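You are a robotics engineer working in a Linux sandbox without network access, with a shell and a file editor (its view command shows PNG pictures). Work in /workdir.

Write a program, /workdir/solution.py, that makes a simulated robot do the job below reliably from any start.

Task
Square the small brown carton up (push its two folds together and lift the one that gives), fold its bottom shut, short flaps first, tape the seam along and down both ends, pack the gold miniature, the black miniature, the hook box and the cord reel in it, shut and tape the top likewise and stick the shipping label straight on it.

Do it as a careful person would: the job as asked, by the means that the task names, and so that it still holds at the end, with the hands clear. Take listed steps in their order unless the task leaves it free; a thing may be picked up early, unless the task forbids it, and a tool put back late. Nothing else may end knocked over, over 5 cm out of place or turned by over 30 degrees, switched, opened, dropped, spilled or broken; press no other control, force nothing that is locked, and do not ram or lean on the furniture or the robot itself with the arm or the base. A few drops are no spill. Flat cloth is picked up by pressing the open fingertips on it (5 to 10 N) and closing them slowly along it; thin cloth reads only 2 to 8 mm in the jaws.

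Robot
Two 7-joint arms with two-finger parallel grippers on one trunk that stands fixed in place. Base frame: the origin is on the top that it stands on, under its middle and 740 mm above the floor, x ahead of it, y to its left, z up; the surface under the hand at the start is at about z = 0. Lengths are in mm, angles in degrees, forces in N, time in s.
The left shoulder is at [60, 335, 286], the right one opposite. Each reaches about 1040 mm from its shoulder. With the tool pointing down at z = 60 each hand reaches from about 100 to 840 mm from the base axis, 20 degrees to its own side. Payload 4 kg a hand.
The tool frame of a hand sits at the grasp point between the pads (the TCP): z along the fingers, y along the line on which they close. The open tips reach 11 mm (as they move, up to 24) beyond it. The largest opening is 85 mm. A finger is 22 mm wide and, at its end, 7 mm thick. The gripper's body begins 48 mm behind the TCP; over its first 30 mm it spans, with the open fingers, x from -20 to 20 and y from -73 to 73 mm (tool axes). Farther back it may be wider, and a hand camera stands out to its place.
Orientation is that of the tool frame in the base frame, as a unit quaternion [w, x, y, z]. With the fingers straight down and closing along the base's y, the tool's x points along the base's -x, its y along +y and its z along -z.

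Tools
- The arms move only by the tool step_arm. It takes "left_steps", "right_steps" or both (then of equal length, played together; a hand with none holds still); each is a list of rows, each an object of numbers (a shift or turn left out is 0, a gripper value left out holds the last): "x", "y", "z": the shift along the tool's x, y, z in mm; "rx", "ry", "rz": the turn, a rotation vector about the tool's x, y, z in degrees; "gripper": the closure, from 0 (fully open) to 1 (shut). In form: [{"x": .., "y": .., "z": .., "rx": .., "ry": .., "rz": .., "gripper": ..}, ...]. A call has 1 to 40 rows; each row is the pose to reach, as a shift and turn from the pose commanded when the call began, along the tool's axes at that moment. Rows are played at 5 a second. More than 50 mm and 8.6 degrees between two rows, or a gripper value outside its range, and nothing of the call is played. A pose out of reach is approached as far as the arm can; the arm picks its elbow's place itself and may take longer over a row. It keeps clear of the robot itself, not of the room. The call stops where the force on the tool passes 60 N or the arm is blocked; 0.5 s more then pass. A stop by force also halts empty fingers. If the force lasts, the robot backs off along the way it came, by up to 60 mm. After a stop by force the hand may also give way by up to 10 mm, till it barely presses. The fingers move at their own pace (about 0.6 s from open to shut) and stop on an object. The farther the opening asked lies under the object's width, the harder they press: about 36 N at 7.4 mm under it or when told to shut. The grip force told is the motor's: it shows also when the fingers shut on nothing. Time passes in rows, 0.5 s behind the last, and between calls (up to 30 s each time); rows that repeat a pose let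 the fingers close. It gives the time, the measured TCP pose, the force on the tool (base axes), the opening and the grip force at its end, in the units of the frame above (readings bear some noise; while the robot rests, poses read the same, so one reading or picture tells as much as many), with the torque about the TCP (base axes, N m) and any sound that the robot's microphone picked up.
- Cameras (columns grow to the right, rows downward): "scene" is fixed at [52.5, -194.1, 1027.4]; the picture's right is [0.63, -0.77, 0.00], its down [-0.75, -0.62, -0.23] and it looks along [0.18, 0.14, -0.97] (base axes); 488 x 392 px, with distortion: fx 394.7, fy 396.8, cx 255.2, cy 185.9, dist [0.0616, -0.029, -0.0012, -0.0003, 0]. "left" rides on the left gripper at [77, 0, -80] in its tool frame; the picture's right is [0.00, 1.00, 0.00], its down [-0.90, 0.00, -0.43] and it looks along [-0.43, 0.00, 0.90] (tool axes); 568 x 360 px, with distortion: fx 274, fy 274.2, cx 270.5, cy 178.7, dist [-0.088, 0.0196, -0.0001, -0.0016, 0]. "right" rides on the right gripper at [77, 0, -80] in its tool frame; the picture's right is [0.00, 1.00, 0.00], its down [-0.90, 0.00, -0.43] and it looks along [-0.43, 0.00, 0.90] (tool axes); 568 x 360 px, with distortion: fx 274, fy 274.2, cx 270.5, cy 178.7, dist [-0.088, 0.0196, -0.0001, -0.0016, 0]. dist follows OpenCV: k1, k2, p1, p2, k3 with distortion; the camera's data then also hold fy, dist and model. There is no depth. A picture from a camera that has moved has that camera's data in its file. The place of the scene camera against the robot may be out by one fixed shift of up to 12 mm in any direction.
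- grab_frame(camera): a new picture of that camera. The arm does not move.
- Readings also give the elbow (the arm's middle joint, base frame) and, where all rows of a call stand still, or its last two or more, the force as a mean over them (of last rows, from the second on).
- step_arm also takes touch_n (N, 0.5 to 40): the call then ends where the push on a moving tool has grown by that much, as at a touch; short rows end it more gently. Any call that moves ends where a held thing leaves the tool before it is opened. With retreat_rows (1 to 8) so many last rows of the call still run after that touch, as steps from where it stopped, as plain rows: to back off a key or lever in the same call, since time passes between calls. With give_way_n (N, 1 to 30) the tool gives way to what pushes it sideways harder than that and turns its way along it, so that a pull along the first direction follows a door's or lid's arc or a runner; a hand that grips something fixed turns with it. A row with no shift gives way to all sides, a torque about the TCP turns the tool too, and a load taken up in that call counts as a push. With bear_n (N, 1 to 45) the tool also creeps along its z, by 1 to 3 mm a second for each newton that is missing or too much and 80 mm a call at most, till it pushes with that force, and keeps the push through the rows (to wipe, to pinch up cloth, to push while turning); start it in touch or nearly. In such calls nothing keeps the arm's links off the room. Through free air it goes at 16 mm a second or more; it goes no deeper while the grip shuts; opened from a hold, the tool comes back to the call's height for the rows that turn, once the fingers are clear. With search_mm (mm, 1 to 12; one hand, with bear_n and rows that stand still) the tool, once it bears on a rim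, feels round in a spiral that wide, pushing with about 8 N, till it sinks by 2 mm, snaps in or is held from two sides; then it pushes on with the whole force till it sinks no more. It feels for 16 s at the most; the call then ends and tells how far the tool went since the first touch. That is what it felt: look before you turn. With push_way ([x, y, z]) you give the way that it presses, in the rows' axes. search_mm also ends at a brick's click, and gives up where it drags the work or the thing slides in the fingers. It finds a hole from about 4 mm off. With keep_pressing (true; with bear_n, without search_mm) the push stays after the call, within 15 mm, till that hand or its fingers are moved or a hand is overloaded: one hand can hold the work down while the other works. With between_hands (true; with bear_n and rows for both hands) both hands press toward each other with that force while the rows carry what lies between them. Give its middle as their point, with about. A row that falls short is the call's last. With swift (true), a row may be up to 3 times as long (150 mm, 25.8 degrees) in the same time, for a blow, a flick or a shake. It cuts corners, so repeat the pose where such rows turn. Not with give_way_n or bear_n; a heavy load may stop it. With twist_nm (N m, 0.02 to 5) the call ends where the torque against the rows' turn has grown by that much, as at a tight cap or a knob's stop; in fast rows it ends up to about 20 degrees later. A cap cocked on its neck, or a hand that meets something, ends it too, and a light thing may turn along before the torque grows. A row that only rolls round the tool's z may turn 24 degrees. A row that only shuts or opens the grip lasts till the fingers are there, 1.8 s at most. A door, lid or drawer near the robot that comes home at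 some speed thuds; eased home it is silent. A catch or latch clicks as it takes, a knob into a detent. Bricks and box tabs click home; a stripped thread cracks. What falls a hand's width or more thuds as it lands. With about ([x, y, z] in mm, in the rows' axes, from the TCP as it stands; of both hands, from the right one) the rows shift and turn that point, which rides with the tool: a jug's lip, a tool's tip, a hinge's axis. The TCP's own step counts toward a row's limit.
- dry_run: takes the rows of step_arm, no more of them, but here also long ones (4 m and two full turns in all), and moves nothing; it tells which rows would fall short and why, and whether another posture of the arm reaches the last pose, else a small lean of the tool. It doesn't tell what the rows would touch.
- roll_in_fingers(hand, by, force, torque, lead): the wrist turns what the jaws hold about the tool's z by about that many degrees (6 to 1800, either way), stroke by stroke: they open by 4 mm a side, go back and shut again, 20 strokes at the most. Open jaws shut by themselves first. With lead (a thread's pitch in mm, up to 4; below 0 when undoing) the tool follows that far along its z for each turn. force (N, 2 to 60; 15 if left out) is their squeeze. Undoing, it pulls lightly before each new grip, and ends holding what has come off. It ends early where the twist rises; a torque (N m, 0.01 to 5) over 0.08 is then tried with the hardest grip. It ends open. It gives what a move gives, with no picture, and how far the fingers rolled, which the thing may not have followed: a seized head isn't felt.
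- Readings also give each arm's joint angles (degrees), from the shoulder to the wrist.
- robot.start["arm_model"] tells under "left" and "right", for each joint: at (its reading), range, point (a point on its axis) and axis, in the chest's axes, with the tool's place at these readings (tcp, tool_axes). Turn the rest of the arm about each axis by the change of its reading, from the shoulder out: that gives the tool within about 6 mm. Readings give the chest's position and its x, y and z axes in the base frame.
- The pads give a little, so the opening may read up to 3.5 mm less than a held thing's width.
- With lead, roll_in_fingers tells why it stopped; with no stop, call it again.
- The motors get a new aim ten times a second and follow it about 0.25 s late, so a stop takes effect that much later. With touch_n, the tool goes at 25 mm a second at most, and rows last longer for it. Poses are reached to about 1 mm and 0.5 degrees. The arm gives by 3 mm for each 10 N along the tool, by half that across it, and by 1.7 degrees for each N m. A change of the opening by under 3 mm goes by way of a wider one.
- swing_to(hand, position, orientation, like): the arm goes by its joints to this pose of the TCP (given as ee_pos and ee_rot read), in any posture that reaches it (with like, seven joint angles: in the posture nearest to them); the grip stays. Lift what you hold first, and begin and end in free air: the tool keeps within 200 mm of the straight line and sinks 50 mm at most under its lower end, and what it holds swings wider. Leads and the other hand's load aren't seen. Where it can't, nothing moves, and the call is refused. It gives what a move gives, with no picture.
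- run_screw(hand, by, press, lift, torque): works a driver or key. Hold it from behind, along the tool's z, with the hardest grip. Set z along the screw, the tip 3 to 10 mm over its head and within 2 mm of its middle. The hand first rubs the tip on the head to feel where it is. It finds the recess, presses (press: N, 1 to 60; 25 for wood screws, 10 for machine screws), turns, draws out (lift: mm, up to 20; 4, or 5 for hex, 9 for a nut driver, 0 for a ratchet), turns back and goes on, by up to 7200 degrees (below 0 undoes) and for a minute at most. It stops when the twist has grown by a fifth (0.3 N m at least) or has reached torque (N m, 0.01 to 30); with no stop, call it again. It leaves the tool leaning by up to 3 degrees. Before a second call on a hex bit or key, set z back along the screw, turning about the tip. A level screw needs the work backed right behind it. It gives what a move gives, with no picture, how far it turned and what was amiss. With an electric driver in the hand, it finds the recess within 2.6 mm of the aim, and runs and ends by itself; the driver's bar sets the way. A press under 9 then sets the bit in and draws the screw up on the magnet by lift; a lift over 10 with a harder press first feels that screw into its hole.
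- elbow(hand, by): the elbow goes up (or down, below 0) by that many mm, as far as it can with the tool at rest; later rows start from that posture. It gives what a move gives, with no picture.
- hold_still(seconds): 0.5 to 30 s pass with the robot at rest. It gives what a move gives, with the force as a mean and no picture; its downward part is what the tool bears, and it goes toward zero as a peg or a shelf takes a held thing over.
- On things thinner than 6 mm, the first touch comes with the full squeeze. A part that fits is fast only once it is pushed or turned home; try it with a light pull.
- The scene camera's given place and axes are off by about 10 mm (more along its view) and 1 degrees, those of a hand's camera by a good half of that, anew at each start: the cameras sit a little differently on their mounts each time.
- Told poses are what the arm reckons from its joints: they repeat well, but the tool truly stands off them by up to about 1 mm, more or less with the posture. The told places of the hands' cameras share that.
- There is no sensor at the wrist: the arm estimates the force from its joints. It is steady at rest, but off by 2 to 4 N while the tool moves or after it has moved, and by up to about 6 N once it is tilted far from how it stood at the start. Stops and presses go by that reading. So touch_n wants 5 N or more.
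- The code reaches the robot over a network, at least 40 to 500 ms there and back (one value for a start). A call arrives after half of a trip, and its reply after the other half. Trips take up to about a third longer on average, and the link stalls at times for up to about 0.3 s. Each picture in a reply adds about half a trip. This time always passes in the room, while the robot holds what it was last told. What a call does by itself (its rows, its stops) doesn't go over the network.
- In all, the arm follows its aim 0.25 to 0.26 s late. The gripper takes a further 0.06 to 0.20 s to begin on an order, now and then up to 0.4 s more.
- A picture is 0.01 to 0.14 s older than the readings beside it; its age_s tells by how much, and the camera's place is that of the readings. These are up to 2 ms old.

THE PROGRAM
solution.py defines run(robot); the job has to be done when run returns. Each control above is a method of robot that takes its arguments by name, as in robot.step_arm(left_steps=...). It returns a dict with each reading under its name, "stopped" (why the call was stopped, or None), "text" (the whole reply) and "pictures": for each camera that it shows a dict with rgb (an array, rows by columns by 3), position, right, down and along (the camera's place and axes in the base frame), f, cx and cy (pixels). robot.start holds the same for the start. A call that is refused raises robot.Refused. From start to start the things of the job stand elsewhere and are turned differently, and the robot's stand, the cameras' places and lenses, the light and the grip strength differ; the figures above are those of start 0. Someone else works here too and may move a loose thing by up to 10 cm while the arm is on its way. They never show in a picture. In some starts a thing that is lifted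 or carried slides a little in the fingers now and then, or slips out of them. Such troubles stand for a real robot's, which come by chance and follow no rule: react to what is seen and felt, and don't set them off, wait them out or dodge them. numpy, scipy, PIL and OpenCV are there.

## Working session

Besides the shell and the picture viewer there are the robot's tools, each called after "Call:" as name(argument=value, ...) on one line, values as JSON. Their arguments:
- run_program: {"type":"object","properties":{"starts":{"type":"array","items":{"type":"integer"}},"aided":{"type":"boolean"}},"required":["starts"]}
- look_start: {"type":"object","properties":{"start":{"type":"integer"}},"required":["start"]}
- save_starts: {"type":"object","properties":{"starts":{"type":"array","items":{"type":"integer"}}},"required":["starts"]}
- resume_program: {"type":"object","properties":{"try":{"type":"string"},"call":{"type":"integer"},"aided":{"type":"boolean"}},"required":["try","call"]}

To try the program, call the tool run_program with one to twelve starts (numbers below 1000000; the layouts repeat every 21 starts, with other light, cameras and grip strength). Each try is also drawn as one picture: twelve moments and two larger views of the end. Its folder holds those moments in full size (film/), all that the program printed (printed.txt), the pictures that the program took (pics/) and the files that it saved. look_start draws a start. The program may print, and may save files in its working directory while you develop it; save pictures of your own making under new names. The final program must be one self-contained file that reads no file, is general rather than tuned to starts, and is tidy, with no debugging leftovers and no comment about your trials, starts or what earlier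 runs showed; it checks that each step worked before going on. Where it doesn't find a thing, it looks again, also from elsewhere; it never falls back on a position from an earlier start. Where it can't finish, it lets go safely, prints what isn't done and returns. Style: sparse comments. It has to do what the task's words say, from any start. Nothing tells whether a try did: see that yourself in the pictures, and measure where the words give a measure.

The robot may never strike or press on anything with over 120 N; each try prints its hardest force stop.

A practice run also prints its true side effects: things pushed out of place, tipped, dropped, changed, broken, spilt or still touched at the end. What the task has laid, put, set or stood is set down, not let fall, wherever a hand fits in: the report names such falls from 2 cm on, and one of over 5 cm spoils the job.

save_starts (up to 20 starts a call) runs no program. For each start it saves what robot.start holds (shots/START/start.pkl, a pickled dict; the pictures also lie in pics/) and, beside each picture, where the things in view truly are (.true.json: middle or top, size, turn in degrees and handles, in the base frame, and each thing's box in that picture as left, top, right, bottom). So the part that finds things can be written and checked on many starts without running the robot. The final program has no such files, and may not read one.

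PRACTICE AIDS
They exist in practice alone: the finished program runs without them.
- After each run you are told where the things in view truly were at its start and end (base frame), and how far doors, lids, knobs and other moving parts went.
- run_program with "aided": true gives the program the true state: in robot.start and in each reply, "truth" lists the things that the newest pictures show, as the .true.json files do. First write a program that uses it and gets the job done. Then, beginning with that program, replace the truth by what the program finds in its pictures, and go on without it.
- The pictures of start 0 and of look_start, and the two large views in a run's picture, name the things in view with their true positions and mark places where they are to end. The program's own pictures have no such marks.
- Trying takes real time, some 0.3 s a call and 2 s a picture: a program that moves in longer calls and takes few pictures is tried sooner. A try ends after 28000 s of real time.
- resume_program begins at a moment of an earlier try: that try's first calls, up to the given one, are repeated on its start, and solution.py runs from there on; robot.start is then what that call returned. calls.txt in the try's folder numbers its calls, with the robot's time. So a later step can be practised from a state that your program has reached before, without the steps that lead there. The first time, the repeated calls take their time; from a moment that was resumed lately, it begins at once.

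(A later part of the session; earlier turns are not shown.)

```bash
cd /workdir; python3 -c "
import pickle,cv2,numpy as np
ims=[]
for i in range(20):
    s=pickle.load(open(f'shots/{i}/start.pkl','rb'))
    im=s['pictures']['scene']['rgb'][:,:,::-1].copy()
    im=cv2.resize(im,(488,392))
    cv2.putText(im,str(i),(5,25),0,0.8,(0,255,255),2)
    ims.append(im)
    p=s['pictures']['scene']; print(i,p['rgb'].shape,p['position'],p['along'],p['f'], s['pictures']['left']['rgb'].shape, s['pictures']['left']['f'], s['left_ee_pos'], s['right_ee_pos'], s['chest position'])
for k in range(2):
    cv2.imwrite(f'm{k}.png',np.vstack([np.hstack(ims[k*10+r*4:k*10+r*4+4]) if r<2 else np.hstack(ims[k*10+8:k*10+10]+[ims[0]*0]*2) for r in range(3)]))
s=pickle.load(open(f'shots/0/start.pkl','rb'))
cv2.imwrite('a.png',cv2.resize(s['pictures']['scene']['rgb'][:,:,::-1],None,fx=3,fy=3,interpolation=cv2.INTER_CUBIC))
"
python3 -c "
import json
names={}
for i in range(20):
    t=json.load(open(f'/workdir/shots/{i}/pics/000_scene.true.json'))['things']
    print('---',i)
    for x in t:
        print('  ',x['name'],x.get('centre',x.get('top')),x.get('size'),x.get('yaw'),x.get('pivot',''),x.get('axis',''))
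"
```

```text
0 (392, 488, 3) [  52.5 -194.1 1027.4] [ 0.1773  0.1448 -0.9734] 394.7 (360, 568, 3) 274.0 [436.4, 144.4, 294.2] [415.0, -197.7, 391.9] [0.0, 0.0, 286.0]
1 (392, 488, 3) [ -52.7  -99.2 1042.1] [ 0.2319  0.0352 -0.9721] 458.3 (360, 568, 3) 274.0 [333.1, 175.3, 372.7] [436.8, -143.3, 288.3] [0.1, -0.1, 285.7]
2 (392, 488, 3) [ -11.6 -125.9 1063.9] [ 0.2453  0.1022 -0.964 ] 383.3 (360, 568, 3) 274.0 [496.7, 220.9, 300.5] [426.8, -170.2, 299.1] [-0.1, -0.1, 285.8]
3 (392, 488, 3) [-117.7  -75.6 1035.9] [ 0.3082  0.0706 -0.9487] 414.8 (360, 568, 3) 274.0 [394.7, 235.8, 352.4] [358.6, -112.5, 362.5] [-0.0, 0.1, 285.8]
4 (392, 488, 3) [ -39.5 -217.5 1026.4] [ 0.2935  0.1139 -0.9492] 389.6 (360, 568, 3) 274.0 [437.8, 140.8, 284.6] [416.7, -195.0, 322.2] [0.0, -0.0, 285.6]
5 (392, 488, 3) [ -91.6 -192.3 1051.3] [ 0.2809  0.201  -0.9384] 441.5 (360, 568, 3) 274.0 [421.6, 183.2, 300.4] [435.8, -145.9, 316.3] [-0.1, -0.1, 285.8]
6 (392, 488, 3) [ -41.5  -29.4 1029.4] [ 0.2348 -0.0279 -0.9716] 413.3 (360, 568, 3) 274.0 [447.4, 105.7, 319.0] [401.6, -224.4, 369.9] [-0.0, -0.1, 285.9]
7 (392, 488, 3) [-105.5  301.6  883.2] [ 0.3856 -0.4401 -0.811 ] 410.0 (360, 568, 3) 274.0 [428.7, 165.6, 369.1] [460.1, -290.5, 357.5] [0.1, 0.0, 285.8]
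8 (392, 488, 3) [-114.1  -74.5 1034.7] [ 0.2872  0.024  -0.9576] 398.9 (360, 568, 3) 274.0 [408.7, 210.1, 358.6] [436.5, -144.8, 296.4] [-0.1, -0.0, 285.9]
9 (392, 488, 3) [ -57.4  -55.5 1049.4] [ 0.1887 -0.0057 -0.982 ] 420.3 (360, 568, 3) 274.0 [339.4, 162.5, 389.4] [354.5, -124.9, 389.1] [-0.1, -0.0, 285.9]
10 (392, 488, 3) [2.3200e+01 1.0000e+00 1.0728e+03] [ 0.1155 -0.0376 -0.9926] 378.3 (360, 568, 3) 274.0 [456.1, 57.4, 367.7] [371.4, -271.3, 333.3] [-0.1, 0.2, 285.9]
11 (392, 488, 3) [-811.7 1563.  1287.4] [ 0.4918 -0.6948 -0.5248] 539.2 (360, 568, 3) 274.0 [539.8, 332.2, 285.3] [443.5, -121.1, 324.7] [0.1, -0.0, 285.7]
12 (392, 488, 3) [ -36.   -29.4 1071.6] [ 0.1877  0.0071 -0.9822] 392.6 (360, 568, 3) 274.0 [420.0, 185.9, 364.7] [448.4, -101.0, 323.1] [0.0, -0.1, 285.7]
13 (392, 488, 3) [ 20.7 218.9 987.9] [ 0.1803 -0.345  -0.9211] 423.0 (360, 568, 3) 274.0 [432.1, 155.7, 332.6] [433.0, -154.9, 335.2] [-0.2, -0.0, 285.8]
14 (392, 488, 3) [  37.1 -186.5 1015.9] [ 0.1622  0.2572 -0.9527] 404.5 (360, 568, 3) 274.0 [400.4, 226.2, 357.9] [442.3, -126.0, 343.2] [-0.2, 0.0, 285.8]
15 (392, 488, 3) [  32.9 -120.8 1047. ] [ 0.2046  0.0599 -0.977 ] 363.4 (360, 568, 3) 274.0 [425.0, 175.1, 295.6] [412.0, -204.4, 361.2] [0.0, 0.0, 285.8]
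16 (392, 488, 3) [ -58.8 -214.3 1049.3] [ 0.248   0.1119 -0.9623] 399.6 (360, 568, 3) 274.0 [323.8, 191.0, 386.7] [435.1, -149.1, 297.2] [-0.2, -0.0, 285.8]
17 (392, 488, 3) [  -7.   -83.6 1043.9] [ 0.216   0.091  -0.9721] 363.4 (360, 568, 3) 274.0 [499.9, 214.4, 287.1] [434.0, -149.0, 289.9] [0.0, 0.1, 285.8]
18 (392, 488, 3) [ -66.8   22.1 1017.3] [ 0.353  -0.0862 -0.9316] 485.3 (360, 568, 3) 274.0 [438.5, 138.6, 330.6] [408.0, -211.5, 394.0] [0.0, 0.1, 285.7]
19 (392, 488, 3) [ -13.6  -47.7 1019.6] [ 0.186  -0.0094 -0.9825] 393.2 (360, 568, 3) 274.0 [362.4, 100.2, 376.4] [401.1, -225.0, 360.2] [0.0, 0.1, 285.8]
--- 0
   gold miniature [44.0, 195.0, 51.0] [105.0, 24.0, 80.0] 89.0  
   small brown carton inside [88.0, -98.0, 99.0] [208.0, 178.0] -98.0  
   black miniature [109.0, 194.0, 51.0] [105.0, 24.0, 80.0] 89.0  
   hook box [257.0, 192.0, 24.0] [70.0, 45.0, 26.0] 89.0  
   cord reel [178.0, 193.0, 30.0] [52.0, 52.0, 37.0] 89.0  
   shipping label [312.0, -312.0, 75.0] [91.0, 114.0, 0.0] -86.0  
   blue team shirt [654.0, 220.0, 31.0] None None  
   carton leaflet [583.0, -138.0, 133.0] [420.0, 193.0, 265.0] -88.0  
   label feeder [338.0, -310.0, 38.0] [120.0, 118.0, 75.0] -86.0  
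   order board [154.0, 194.0, 6.0] [130.0, 270.0, 11.0] 89.0  
   small brown carton left top flap [228.0, -102.0, 9.0] None None [181.0, -95.0, 9.0] [0.13, 0.99, -0.03]
   small brown carton front top flap [230.0, -117.0, 2.0] None None [183.0, -111.0, 2.0] [-0.13, -0.99, 0.0]
   small brown carton back top flap [205.0, -306.0, 12.0] None None [157.0, -299.0, 12.0] [0.13, 0.99, 0.0]
--- 1
   small brown carton [163.0, -64.0, 2.0] [220.0, 101.0, 4.0] -99.0  
   gold miniature [495.0, 265.0, 51.0] [105.0, 24.0, 80.0] -71.0  
   small brown carton inside [119.0, -57.0, 99.0] [208.0, 178.0] -99.0  
   black miniature [433.0, 243.0, 51.0] [105.0, 24.0, 80.0] -71.0  
   hook box [294.0, 194.0, 24.0] [70.0, 45.0, 26.0] -71.0  
   cord reel [368.0, 220.0, 30.0] [52.0, 52.0, 37.0] -71.0  
   shipping label [323.0, -316.0, 75.0] [91.0, 114.0, 0.0] -99.0  
   carton leaflet [578.0, -120.0, 133.0] [420.0, 193.0, 265.0] -85.0  
   label feeder [349.0, -320.0, 38.0] [120.0, 118.0, 75.0] -99.0  
   small brown carton left top flap [260.0, -64.0, 9.0] None None [212.0, -57.0, 9.0] [0.16, 0.99, -0.03]
   small brown carton front top flap [261.0, -80.0, 2.0] None None [213.0, -72.0, 2.0] [-0.16, -0.99, 0.0]
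   small brown carton back top flap [231.0, -267.0, 12.0] None None [183.0, -260.0, 12.0] [0.16, 0.99, 0.0]
   order board [391.0, 228.0, 6.0] [130.0, 270.0, 11.0] -71.0  
   small brown carton left wall [166.0, -49.0, 9.0] None None [151.0, -143.0, 11.0] [-0.99, 0.16, 0.0]
   small brown carton back wall [133.0, -252.0, 12.0] None None [116.0, -360.0, 10.0] [-0.99, 0.16, 0.0]
--- 2
   gold miniature [409.0, 155.0, 51.0] [105.0, 24.0, 80.0] -95.0  
   small brown carton inside [108.0, -86.0, 99.0] [208.0, 178.0] -100.0  
   black miniature [344.0, 161.0, 51.0] [105.0, 24.0, 80.0] -95.0  
   hook box [197.0, 175.0, 24.0] [70.0, 45.0, 26.0] -95.0  
   cord reel [275.0, 168.0, 30.0] [52.0, 52.0, 37.0] -95.0  
   shipping label [323.0, -306.0, 75.0] [91.0, 114.0, 0.0] -92.0  
   carton leaflet [559.0, -202.0, 133.0] [420.0, 193.0, 265.0] -97.0  
   label feeder [349.0, -307.0, 38.0] [120.0, 118.0, 75.0] -92.0  
   blue team shirt [654.0, 221.0, 31.0] None None  
   small brown carton left top flap [248.0, -95.0, 9.0] None None [201.0, -87.0, 9.0] [0.17, 0.99, -0.03]
   small brown carton front top flap [249.0, -110.0, 2.0] None None [202.0, -102.0, 2.0] [-0.17, -0.99, 0.0]
   order board [299.0, 165.0, 6.0] [130.0, 270.0, 11.0] -95.0  
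   small brown carton back top flap [217.0, -297.0, 12.0] None None [170.0, -289.0, 12.0] [0.17, 0.99, 0.0]
   small brown carton left wall [154.0, -79.0, 9.0] None None [139.0, -172.0, 11.0] [-0.99, 0.17, 0.0]
   small brown carton back wall [120.0, -281.0, 12.0] None None [102.0, -389.0, 10.0] [-0.99, 0.17, 0.0]
--- 3
   small brown carton [164.0, -89.0, 2.0] [220.0, 101.0, 4.0] -121.0  
   gold miniature [233.0, 102.0, 51.0] [105.0, 24.0, 80.0] -180.0  
   small brown carton inside [126.0, -66.0, 99.0] [208.0, 178.0] -121.0  
   black miniature [232.0, 167.0, 51.0] [105.0, 24.0, 80.0] -180.0  
   hook box [231.0, 315.0, 24.0] [70.0, 45.0, 26.0] -180.0  
   cord reel [232.0, 236.0, 30.0] [52.0, 52.0, 37.0] -180.0  
   shipping label [323.0, -329.0, 75.0] [91.0, 114.0, 0.0] -88.0  
   carton leaflet [575.0, -177.0, 133.0] [420.0, 193.0, 265.0] -82.0  
   small brown carton left top flap [253.0, -125.0, 9.0] None None [212.0, -101.0, 9.0] [0.52, 0.86, -0.03]
   small brown carton front top flap [249.0, -140.0, 2.0] None None [207.0, -115.0, 2.0] [-0.52, -0.86, 0.0]
   order board [232.0, 212.0, 6.0] [130.0, 270.0, 11.0] -180.0  
   label feeder [349.0, -328.0, 38.0] [120.0, 118.0, 75.0] -88.0  
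   small brown carton left wall [172.0, -76.0, 9.0] None None [123.0, -158.0, 11.0] [-0.86, 0.52, 0.0]
   blue team shirt [654.0, 221.0, 31.0] None None  
   small brown carton back top flap [151.0, -303.0, 12.0] None None [109.0, -278.0, 12.0] [0.52, 0.86, 0.0]
--- 4
   gold miniature [329.0, 290.0, 51.0] [105.0, 24.0, 80.0] -14.0  
   small brown carton inside [112.0, -97.0, 99.0] [208.0, 178.0] -93.0  
   black miniature [314.0, 227.0, 51.0] [105.0, 24.0, 80.0] -14.0  
   hook box [279.0, 83.0, 24.0] [70.0, 45.0, 26.0] -14.0  
   cord reel [298.0, 160.0, 30.0] [52.0, 52.0, 37.0] -14.0  
   shipping label [339.0, -307.0, 75.0] [91.0, 114.0, 0.0] -91.0  
   carton leaflet [583.0, -163.0, 133.0] [420.0, 193.0, 265.0] -87.0  
   label feeder [365.0, -308.0, 38.0] [120.0, 118.0, 75.0] -91.0  
   order board [304.0, 183.0, 6.0] [130.0, 270.0, 11.0] -14.0  
   blue team shirt [654.0, 221.0, 31.0] None None  
   small brown carton back top flap [246.0, -294.0, 12.0] None None [197.0, -292.0, 12.0] [0.05, 1.0, 0.0]
   small brown carton left top flap [252.0, -89.0, 9.0] None None [204.0, -87.0, 9.0] [0.05, 1.0, -0.03]
   small brown carton front top flap [255.0, -105.0, 2.0] None None [207.0, -102.0, 2.0] [-0.05, -1.0, 0.0]
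   small brown carton left wall [157.0, -84.0, 9.0] None None [152.0, -179.0, 11.0] [-1.0, 0.05, 0.0]
   small brown carton back wall [147.0, -289.0, 12.0] None None [141.0, -399.0, 10.0] [-1.0, 0.05, 0.0]
--- 5
   gold miniature [305.0, 116.0, 51.0] [105.0, 24.0, 80.0] -150.0  
   small brown carton inside [70.0, -71.0, 99.0] [208.0, 178.0] -90.0  
   black miniature [273.0, 173.0, 51.0] [105.0, 24.0, 80.0] -150.0  
   hook box [200.0, 302.0, 24.0] [70.0, 45.0, 26.0] -150.0  
   cord reel [239.0, 233.0, 30.0] [52.0, 52.0, 37.0] -150.0  
   shipping label [339.0, -346.0, 75.0] [91.0, 114.0, 0.0] -90.0  
   carton leaflet [540.0, -166.0, 133.0] [420.0, 193.0, 265.0] -90.0  
   order board [251.0, 212.0, 6.0] [130.0, 270.0, 11.0] -150.0  
   label feeder [365.0, -346.0, 38.0] [120.0, 118.0, 75.0] -90.0  
   blue team shirt [654.0, 221.0, 31.0] None None  
   small brown carton left top flap [210.0, -56.0, 9.0] None None [162.0, -56.0, 9.0] [0.0, 1.0, -0.03]
   small brown carton front top flap [214.0, -71.0, 2.0] None None [166.0, -71.0, 2.0] [0.0, -1.0, 0.0]
   small brown carton back top flap [214.0, -261.0, 12.0] None None [166.0, -261.0, 12.0] [0.0, 1.0, 0.0]
--- 6
   gold miniature [355.0, 199.0, 51.0] [105.0, 24.0, 80.0] -93.0  
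   small brown carton inside [103.0, -129.0, 99.0] [208.0, 178.0] -101.0  
   black miniature [290.0, 203.0, 51.0] [105.0, 24.0, 80.0] -93.0  
   hook box [143.0, 211.0, 24.0] [70.0, 45.0, 26.0] -93.0  
   cord reel [222.0, 207.0, 30.0] [52.0, 52.0, 37.0] -93.0  
   shipping label [317.0, -354.0, 75.0] [91.0, 114.0, 0.0] -102.0  
   carton leaflet [538.0, -243.0, 133.0] [420.0, 193.0, 265.0] -94.0  
   blue team shirt [654.0, 170.0, 31.0] None None  
   label feeder [342.0, -360.0, 38.0] [120.0, 118.0, 75.0] -102.0  
   order board [246.0, 205.0, 6.0] [130.0, 270.0, 11.0] -93.0  
   small brown carton left top flap [243.0, -140.0, 9.0] None None [196.0, -131.0, 9.0] [0.19, 0.98, -0.03]
   small brown carton front top flap [244.0, -156.0, 2.0] None None [197.0, -147.0, 2.0] [-0.19, -0.98, 0.0]
   small brown carton back top flap [208.0, -342.0, 12.0] None None [161.0, -333.0, 12.0] [0.19, 0.98, 0.0]
--- 7
   small brown carton [169.0, -116.0, 2.0] [220.0, 101.0, 4.0] -101.0  
   gold miniature [373.0, 191.0, 51.0] [105.0, 24.0, 80.0] -75.0  
   small brown carton inside [126.0, -108.0, 99.0] [208.0, 178.0] -101.0  
   black miniature [310.0, 175.0, 51.0] [105.0, 24.0, 80.0] -75.0  
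   hook box [167.0, 138.0, 24.0] [70.0, 45.0, 26.0] -75.0  
   cord reel [243.0, 158.0, 30.0] [52.0, 52.0, 37.0] -75.0  
   shipping label [338.0, -343.0, 75.0] [91.0, 114.0, 0.0] -92.0  
   carton leaflet [564.0, -176.0, 133.0] [420.0, 193.0, 265.0] -87.0  
   label feeder [364.0, -344.0, 38.0] [120.0, 118.0, 75.0] -92.0  
   order board [266.0, 164.0, 6.0] [130.0, 270.0, 11.0] -75.0  
   blue team shirt [654.0, 221.0, 31.0] None None  
   small brown carton back top flap [231.0, -321.0, 12.0] None None [184.0, -312.0, 12.0] [0.19, 0.98, 0.0]
   small brown carton front top flap [266.0, -135.0, 2.0] None None [219.0, -126.0, 2.0] [-0.19, -0.98, 0.0]
   small brown carton left top flap [265.0, -119.0, 9.0] None None [218.0, -110.0, 9.0] [0.19, 0.98, -0.03]
--- 8
   gold miniature [143.0, 219.0, 51.0] [105.0, 24.0, 80.0] 89.0  
   small brown carton inside [70.0, -71.0, 99.0] [208.0, 178.0] -90.0  
   black miniature [208.0, 217.0, 51.0] [105.0, 24.0, 80.0] 89.0  
   hook box [356.0, 213.0, 24.0] [70.0, 45.0, 26.0] 89.0  
   cord reel [277.0, 215.0, 30.0] [52.0, 52.0, 37.0] 89.0  
   shipping label [339.0, -346.0, 75.0] [91.0, 114.0, 0.0] -90.0  
   carton leaflet [540.0, -166.0, 133.0] [420.0, 193.0, 265.0] -90.0  
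   label feeder [365.0, -346.0, 38.0] [120.0, 118.0, 75.0] -90.0  
   small brown carton front top flap [214.0, -71.0, 2.0] None None [166.0, -71.0, 2.0] [0.0, -1.0, 0.0]
   small brown carton left top flap [210.0, -56.0, 9.0] None None [162.0, -56.0, 9.0] [0.0, 1.0, -0.03]
   small brown carton back top flap [214.0, -261.0, 12.0] None None [166.0, -261.0, 12.0] [0.0, 1.0, 0.0]
   order board [253.0, 216.0, 6.0] [130.0, 270.0, 11.0] 89.0  
   blue team shirt [654.0, 221.0, 31.0] None None  
   small brown carton left wall [115.0, -56.0, 9.0] None None [115.0, -151.0, 11.0] [-1.0, 0.0, 0.0]
   small brown carton back wall [115.0, -261.0, 12.0] None None [115.0, -371.0, 10.0] [-1.0, 0.0, 0.0]
--- 9
   gold miniature [469.0, 240.0, 51.0] [105.0, 24.0, 80.0] -63.0  
   small brown carton inside [70.0, -71.0, 99.0] [208.0, 178.0] -90.0  
   black miniature [411.0, 210.0, 51.0] [105.0, 24.0, 80.0] -63.0  
   hook box [279.0, 143.0, 24.0] [70.0, 45.0, 26.0] -63.0  
   cord reel [350.0, 179.0, 30.0] [52.0, 52.0, 37.0] -63.0  
   shipping label [339.0, -346.0, 75.0] [91.0, 114.0, 0.0] -90.0  
   carton leaflet [540.0, -166.0, 133.0] [420.0, 193.0, 265.0] -90.0  
   order board [371.0, 190.0, 6.0] [130.0, 270.0, 11.0] -63.0  
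   small brown carton left top flap [210.0, -56.0, 9.0] None None [162.0, -56.0, 9.0] [0.0, 1.0, -0.03]
   label feeder [365.0, -346.0, 38.0] [120.0, 118.0, 75.0] -90.0  
   small brown carton front top flap [214.0, -71.0, 2.0] None None [166.0, -71.0, 2.0] [0.0, -1.0, 0.0]
   small brown carton back top flap [214.0, -261.0, 12.0] None None [166.0, -261.0, 12.0] [0.0, 1.0, 0.0]
--- 10
   gold miniature [278.0, 171.0, 51.0] [105.0, 24.0, 80.0] -77.0  
   small brown carton inside [78.0, -126.0, 99.0] [208.0, 178.0] -94.0  
   black miniature [215.0, 157.0, 51.0] [105.0, 24.0, 80.0] -77.0  
   hook box [71.0, 124.0, 24.0] [70.0, 45.0, 26.0] -77.0  
   cord reel [148.0, 142.0, 30.0] [52.0, 52.0, 37.0] -77.0  
   shipping label [321.0, -366.0, 75.0] [91.0, 114.0, 0.0] -83.0  
   label feeder [347.0, -363.0, 38.0] [120.0, 118.0, 75.0] -83.0  
   carton leaflet [568.0, -243.0, 133.0] [420.0, 193.0, 265.0] -90.0  
   small brown carton back top flap [206.0, -326.0, 12.0] None None [158.0, -323.0, 12.0] [0.08, 1.0, 0.0]
   small brown carton front top flap [221.0, -137.0, 2.0] None None [173.0, -133.0, 2.0] [-0.08, -1.0, 0.0]
   small brown carton left top flap [218.0, -122.0, 9.0] None None [170.0, -118.0, 9.0] [0.08, 1.0, -0.03]
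   blue team shirt [654.0, 170.0, 31.0] None None  
   small brown carton back wall [108.0, -319.0, 12.0] None None [99.0, -428.0, 10.0] [-1.0, 0.08, 0.0]
   red tape gun [200.0, -533.0, 29.0] [307.0, 125.0, 58.0] 1.0  
   small brown carton left wall [124.0, -114.0, 9.0] None None [116.0, -209.0, 11.0] [-1.0, 0.08, 0.0]
--- 11
   gold miniature [305.0, 86.0, 51.0] [105.0, 24.0, 80.0] 172.0  
   small brown carton inside [111.0, -27.0, 99.0] [208.0, 178.0] -96.0  
   black miniature [314.0, 151.0, 51.0] [105.0, 24.0, 80.0] 172.0  
   hook box [334.0, 297.0, 24.0] [70.0, 45.0, 26.0] 172.0  
   cord reel [323.0, 219.0, 30.0] [52.0, 52.0, 37.0] 172.0  
   shipping label [329.0, -326.0, 75.0] [91.0, 114.0, 0.0] -84.0  
   carton leaflet [536.0, -96.0, 133.0] [420.0, 193.0, 265.0] -90.0  
   blue team shirt [654.0, 221.0, 31.0] None None  
   label feeder [355.0, -323.0, 38.0] [120.0, 118.0, 75.0] -84.0  
   order board [320.0, 195.0, 6.0] [130.0, 270.0, 11.0] 172.0  
   small brown carton left top flap [251.0, -27.0, 9.0] None None [203.0, -22.0, 9.0] [0.11, 0.99, -0.03]
   small brown carton front top flap [254.0, -42.0, 2.0] None None [206.0, -37.0, 2.0] [-0.11, -0.99, 0.0]
   small brown carton back top flap [233.0, -231.0, 12.0] None None [185.0, -226.0, 12.0] [0.11, 0.99, 0.0]
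   small brown carton left wall [157.0, -16.0, 9.0] None None [146.0, -111.0, 11.0] [-0.99, 0.11, 0.0]
--- 12
   gold miniature [250.0, 284.0, 51.0] [105.0, 24.0, 80.0] 51.0  
   small brown carton inside [70.0, -71.0, 99.0] [208.0, 178.0] -90.0  
   black miniature [300.0, 243.0, 51.0] [105.0, 24.0, 80.0] 51.0  
   hook box [415.0, 150.0, 24.0] [70.0, 45.0, 26.0] 51.0  
   cord reel [354.0, 200.0, 30.0] [52.0, 52.0, 37.0] 51.0  
   shipping label [339.0, -346.0, 75.0] [91.0, 114.0, 0.0] -90.0  
   carton leaflet [540.0, -166.0, 133.0] [420.0, 193.0, 265.0] -90.0  
   order board [335.0, 215.0, 6.0] [130.0, 270.0, 11.0] 51.0  
   label feeder [365.0, -346.0, 38.0] [120.0, 118.0, 75.0] -90.0  
   small brown carton left top flap [210.0, -56.0, 9.0] None None [162.0, -56.0, 9.0] [0.0, 1.0, -0.03]
   small brown carton front top flap [214.0, -71.0, 2.0] None None [166.0, -71.0, 2.0] [0.0, -1.0, 0.0]
   blue team shirt [654.0, 220.0, 31.0] None None  
   small brown carton back top flap [214.0, -261.0, 12.0] None None [166.0, -261.0, 12.0] [0.0, 1.0, 0.0]
--- 13
   gold miniature [191.0, 164.0, 51.0] [105.0, 24.0, 80.0] 94.0  
   small brown carton inside [70.0, -71.0, 99.0] [208.0, 178.0] -90.0  
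   black miniature [256.0, 169.0, 51.0] [105.0, 24.0, 80.0] 94.0  
   hook box [404.0, 179.0, 24.0] [70.0, 45.0, 26.0] 94.0  
   cord reel [325.0, 174.0, 30.0] [52.0, 52.0, 37.0] 94.0  
   shipping label [339.0, -346.0, 75.0] [91.0, 114.0, 0.0] -90.0  
   carton leaflet [540.0, -166.0, 133.0] [420.0, 193.0, 265.0] -90.0  
   order board [301.0, 172.0, 6.0] [130.0, 270.0, 11.0] 94.0  
   label feeder [365.0, -346.0, 38.0] [120.0, 118.0, 75.0] -90.0  
   blue team shirt [654.0, 220.0, 31.0] None None  
   small brown carton back top flap [214.0, -261.0, 12.0] None None [166.0, -261.0, 12.0] [0.0, 1.0, 0.0]
   small brown carton left top flap [210.0, -56.0, 9.0] None None [162.0, -56.0, 9.0] [0.0, 1.0, -0.03]
   small brown carton front top flap [214.0, -71.0, 2.0] None None [166.0, -71.0, 2.0] [0.0, -1.0, 0.0]
--- 14
   gold miniature [329.0, 177.0, 51.0] [105.0, 24.0, 80.0] -95.0  
   small brown carton inside [114.0, -38.0, 99.0] [208.0, 178.0] -104.0  
   black miniature [264.0, 183.0, 51.0] [105.0, 24.0, 80.0] -95.0  
   hook box [117.0, 196.0, 24.0] [70.0, 45.0, 26.0] -95.0  
   cord reel [195.0, 189.0, 30.0] [52.0, 52.0, 37.0] -95.0  
   shipping label [320.0, -266.0, 75.0] [91.0, 114.0, 0.0] -93.0  
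   carton leaflet [570.0, -52.0, 133.0] [420.0, 193.0, 265.0] -90.0  
   label feeder [346.0, -267.0, 38.0] [120.0, 118.0, 75.0] -93.0  
   small brown carton left top flap [253.0, -56.0, 9.0] None None [206.0, -45.0, 9.0] [0.24, 0.97, -0.03]
   small brown carton front top flap [253.0, -72.0, 2.0] None None [206.0, -60.0, 2.0] [-0.24, -0.97, 0.0]
   order board [219.0, 187.0, 6.0] [130.0, 270.0, 11.0] -95.0  
   blue team shirt [654.0, 270.0, 31.0] None None  
   small brown carton back top flap [208.0, -256.0, 12.0] None None [161.0, -245.0, 12.0] [0.24, 0.97, 0.0]
   small brown carton left wall [161.0, -34.0, 9.0] None None [138.0, -126.0, 11.0] [-0.97, 0.24, 0.0]
--- 15
   gold miniature [202.0, 111.0, 51.0] [105.0, 24.0, 80.0] 152.0  
   small brown carton inside [106.0, -86.0, 99.0] [208.0, 178.0] -107.0  
   black miniature [232.0, 168.0, 51.0] [105.0, 24.0, 80.0] 152.0  
   hook box [301.0, 300.0, 24.0] [70.0, 45.0, 26.0] 152.0  
   cord reel [264.0, 229.0, 30.0] [52.0, 52.0, 37.0] 152.0  
   shipping label [329.0, -327.0, 75.0] [91.0, 114.0, 0.0] -88.0  
   carton leaflet [563.0, -140.0, 133.0] [420.0, 193.0, 265.0] -99.0  
   order board [253.0, 208.0, 6.0] [130.0, 270.0, 11.0] 152.0  
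   label feeder [355.0, -326.0, 38.0] [120.0, 118.0, 75.0] -88.0  
   blue team shirt [654.0, 221.0, 31.0] None None  
   small brown carton left top flap [244.0, -112.0, 9.0] None None [198.0, -98.0, 9.0] [0.28, 0.96, -0.03]
   small brown carton front top flap [244.0, -127.0, 2.0] None None [198.0, -113.0, 2.0] [-0.28, -0.96, 0.0]
   small brown carton back top flap [190.0, -309.0, 12.0] None None [144.0, -295.0, 12.0] [0.28, 0.96, 0.0]
--- 16
   small brown carton [115.0, -71.0, 2.0] [220.0, 101.0, 4.0] -90.0  
   gold miniature [398.0, 312.0, 51.0] [105.0, 24.0, 80.0] -15.0  
   small brown carton inside [70.0, -71.0, 99.0] [208.0, 178.0] -90.0  
   black miniature [381.0, 250.0, 51.0] [105.0, 24.0, 80.0] -15.0  
   hook box [343.0, 107.0, 24.0] [70.0, 45.0, 26.0] -15.0  
   cord reel [364.0, 183.0, 30.0] [52.0, 52.0, 37.0] -15.0  
   shipping label [339.0, -346.0, 75.0] [91.0, 114.0, 0.0] -90.0  
   carton leaflet [540.0, -166.0, 133.0] [420.0, 193.0, 265.0] -90.0  
   label feeder [365.0, -346.0, 38.0] [120.0, 118.0, 75.0] -90.0  
   small brown carton front top flap [214.0, -71.0, 2.0] None None [166.0, -71.0, 2.0] [0.0, -1.0, 0.0]
   small brown carton left top flap [210.0, -56.0, 9.0] None None [162.0, -56.0, 9.0] [0.0, 1.0, -0.03]
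   small brown carton back top flap [214.0, -261.0, 12.0] None None [166.0, -261.0, 12.0] [0.0, 1.0, 0.0]
   order board [370.0, 206.0, 6.0] [130.0, 270.0, 11.0] -15.0  
   small brown carton left wall [115.0, -56.0, 9.0] None None [115.0, -151.0, 11.0] [-1.0, 0.0, 0.0]
   small brown carton back wall [115.0, -261.0, 12.0] None None [115.0, -371.0, 10.0] [-1.0, 0.0, 0.0]
--- 17
   gold miniature [376.0, 236.0, 51.0] [105.0, 24.0, 80.0] -83.0  
   small brown carton inside [98.0, -87.0, 99.0] [208.0, 178.0] -104.0  
   black miniature [312.0, 228.0, 51.0] [105.0, 24.0, 80.0] -83.0  
   hook box [165.0, 211.0, 24.0] [70.0, 45.0, 26.0] -83.0  
   cord reel [243.0, 220.0, 30.0] [52.0, 52.0, 37.0] -83.0  
   shipping label [325.0, -318.0, 75.0] [91.0, 114.0, 0.0] -84.0  
   carton leaflet [558.0, -111.0, 133.0] [420.0, 193.0, 265.0] -93.0  
   blue team shirt [654.0, 221.0, 31.0] None None  
   label feeder [350.0, -315.0, 38.0] [120.0, 118.0, 75.0] -84.0  
   small brown carton left top flap [237.0, -106.0, 9.0] None None [191.0, -94.0, 9.0] [0.24, 0.97, -0.03]
   small brown carton front top flap [238.0, -122.0, 2.0] None None [191.0, -110.0, 2.0] [-0.24, -0.97, 0.0]
   order board [267.0, 223.0, 6.0] [130.0, 270.0, 11.0] -83.0  
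   small brown carton back top flap [192.0, -306.0, 12.0] None None [145.0, -294.0, 12.0] [0.24, 0.97, 0.0]
   small brown carton left wall [145.0, -83.0, 9.0] None None [122.0, -175.0, 11.0] [-0.97, 0.24, 0.0]
--- 18
   gold miniature [150.0, 155.0, 51.0] [105.0, 24.0, 80.0] 93.0  
   small brown carton inside [70.0, -71.0, 99.0] [208.0, 178.0] -90.0  
   black miniature [215.0, 159.0, 51.0] [105.0, 24.0, 80.0] 93.0  
   hook box [363.0, 166.0, 24.0] [70.0, 45.0, 26.0] 93.0  
   cord reel [284.0, 162.0, 30.0] [52.0, 52.0, 37.0] 93.0  
   shipping label [339.0, -346.0, 75.0] [91.0, 114.0, 0.0] -90.0  
   carton leaflet [540.0, -166.0, 133.0] [420.0, 193.0, 265.0] -90.0  
   order board [260.0, 161.0, 6.0] [130.0, 270.0, 11.0] 93.0  
   blue team shirt [654.0, 221.0, 31.0] None None  
   label feeder [365.0, -346.0, 38.0] [120.0, 118.0, 75.0] -90.0  
   small brown carton back top flap [214.0, -261.0, 12.0] None None [166.0, -261.0, 12.0] [0.0, 1.0, 0.0]
   small brown carton left top flap [210.0, -56.0, 9.0] None None [162.0, -56.0, 9.0] [0.0, 1.0, -0.03]
   small brown carton front top flap [214.0, -71.0, 2.0] None None [166.0, -71.0, 2.0] [0.0, -1.0, 0.0]
--- 19
   gold miniature [368.0, 125.0, 51.0] [105.0, 24.0, 80.0] -110.0  
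   small brown carton inside [90.0, -114.0, 99.0] [208.0, 178.0] -98.0  
   black miniature [306.0, 147.0, 51.0] [105.0, 24.0, 80.0] -110.0  
   hook box [167.0, 196.0, 24.0] [70.0, 45.0, 26.0] -110.0  
   cord reel [241.0, 170.0, 30.0] [52.0, 52.0, 37.0] -110.0  
   shipping label [339.0, -346.0, 75.0] [91.0, 114.0, 0.0] -90.0  
   carton leaflet [579.0, -137.0, 133.0] [420.0, 193.0, 265.0] -83.0  
   label feeder [365.0, -346.0, 38.0] [120.0, 118.0, 75.0] -90.0  
   order board [264.0, 162.0, 6.0] [130.0, 270.0, 11.0] -110.0  
   small brown carton left top flap [230.0, -118.0, 9.0] None None [182.0, -111.0, 9.0] [0.14, 0.99, -0.03]
   small brown carton front top flap [232.0, -133.0, 2.0] None None [184.0, -127.0, 2.0] [-0.14, -0.99, 0.0]
   small brown carton back top flap [206.0, -321.0, 12.0] None None [158.0, -315.0, 12.0] [0.14, 0.99, 0.0]
```

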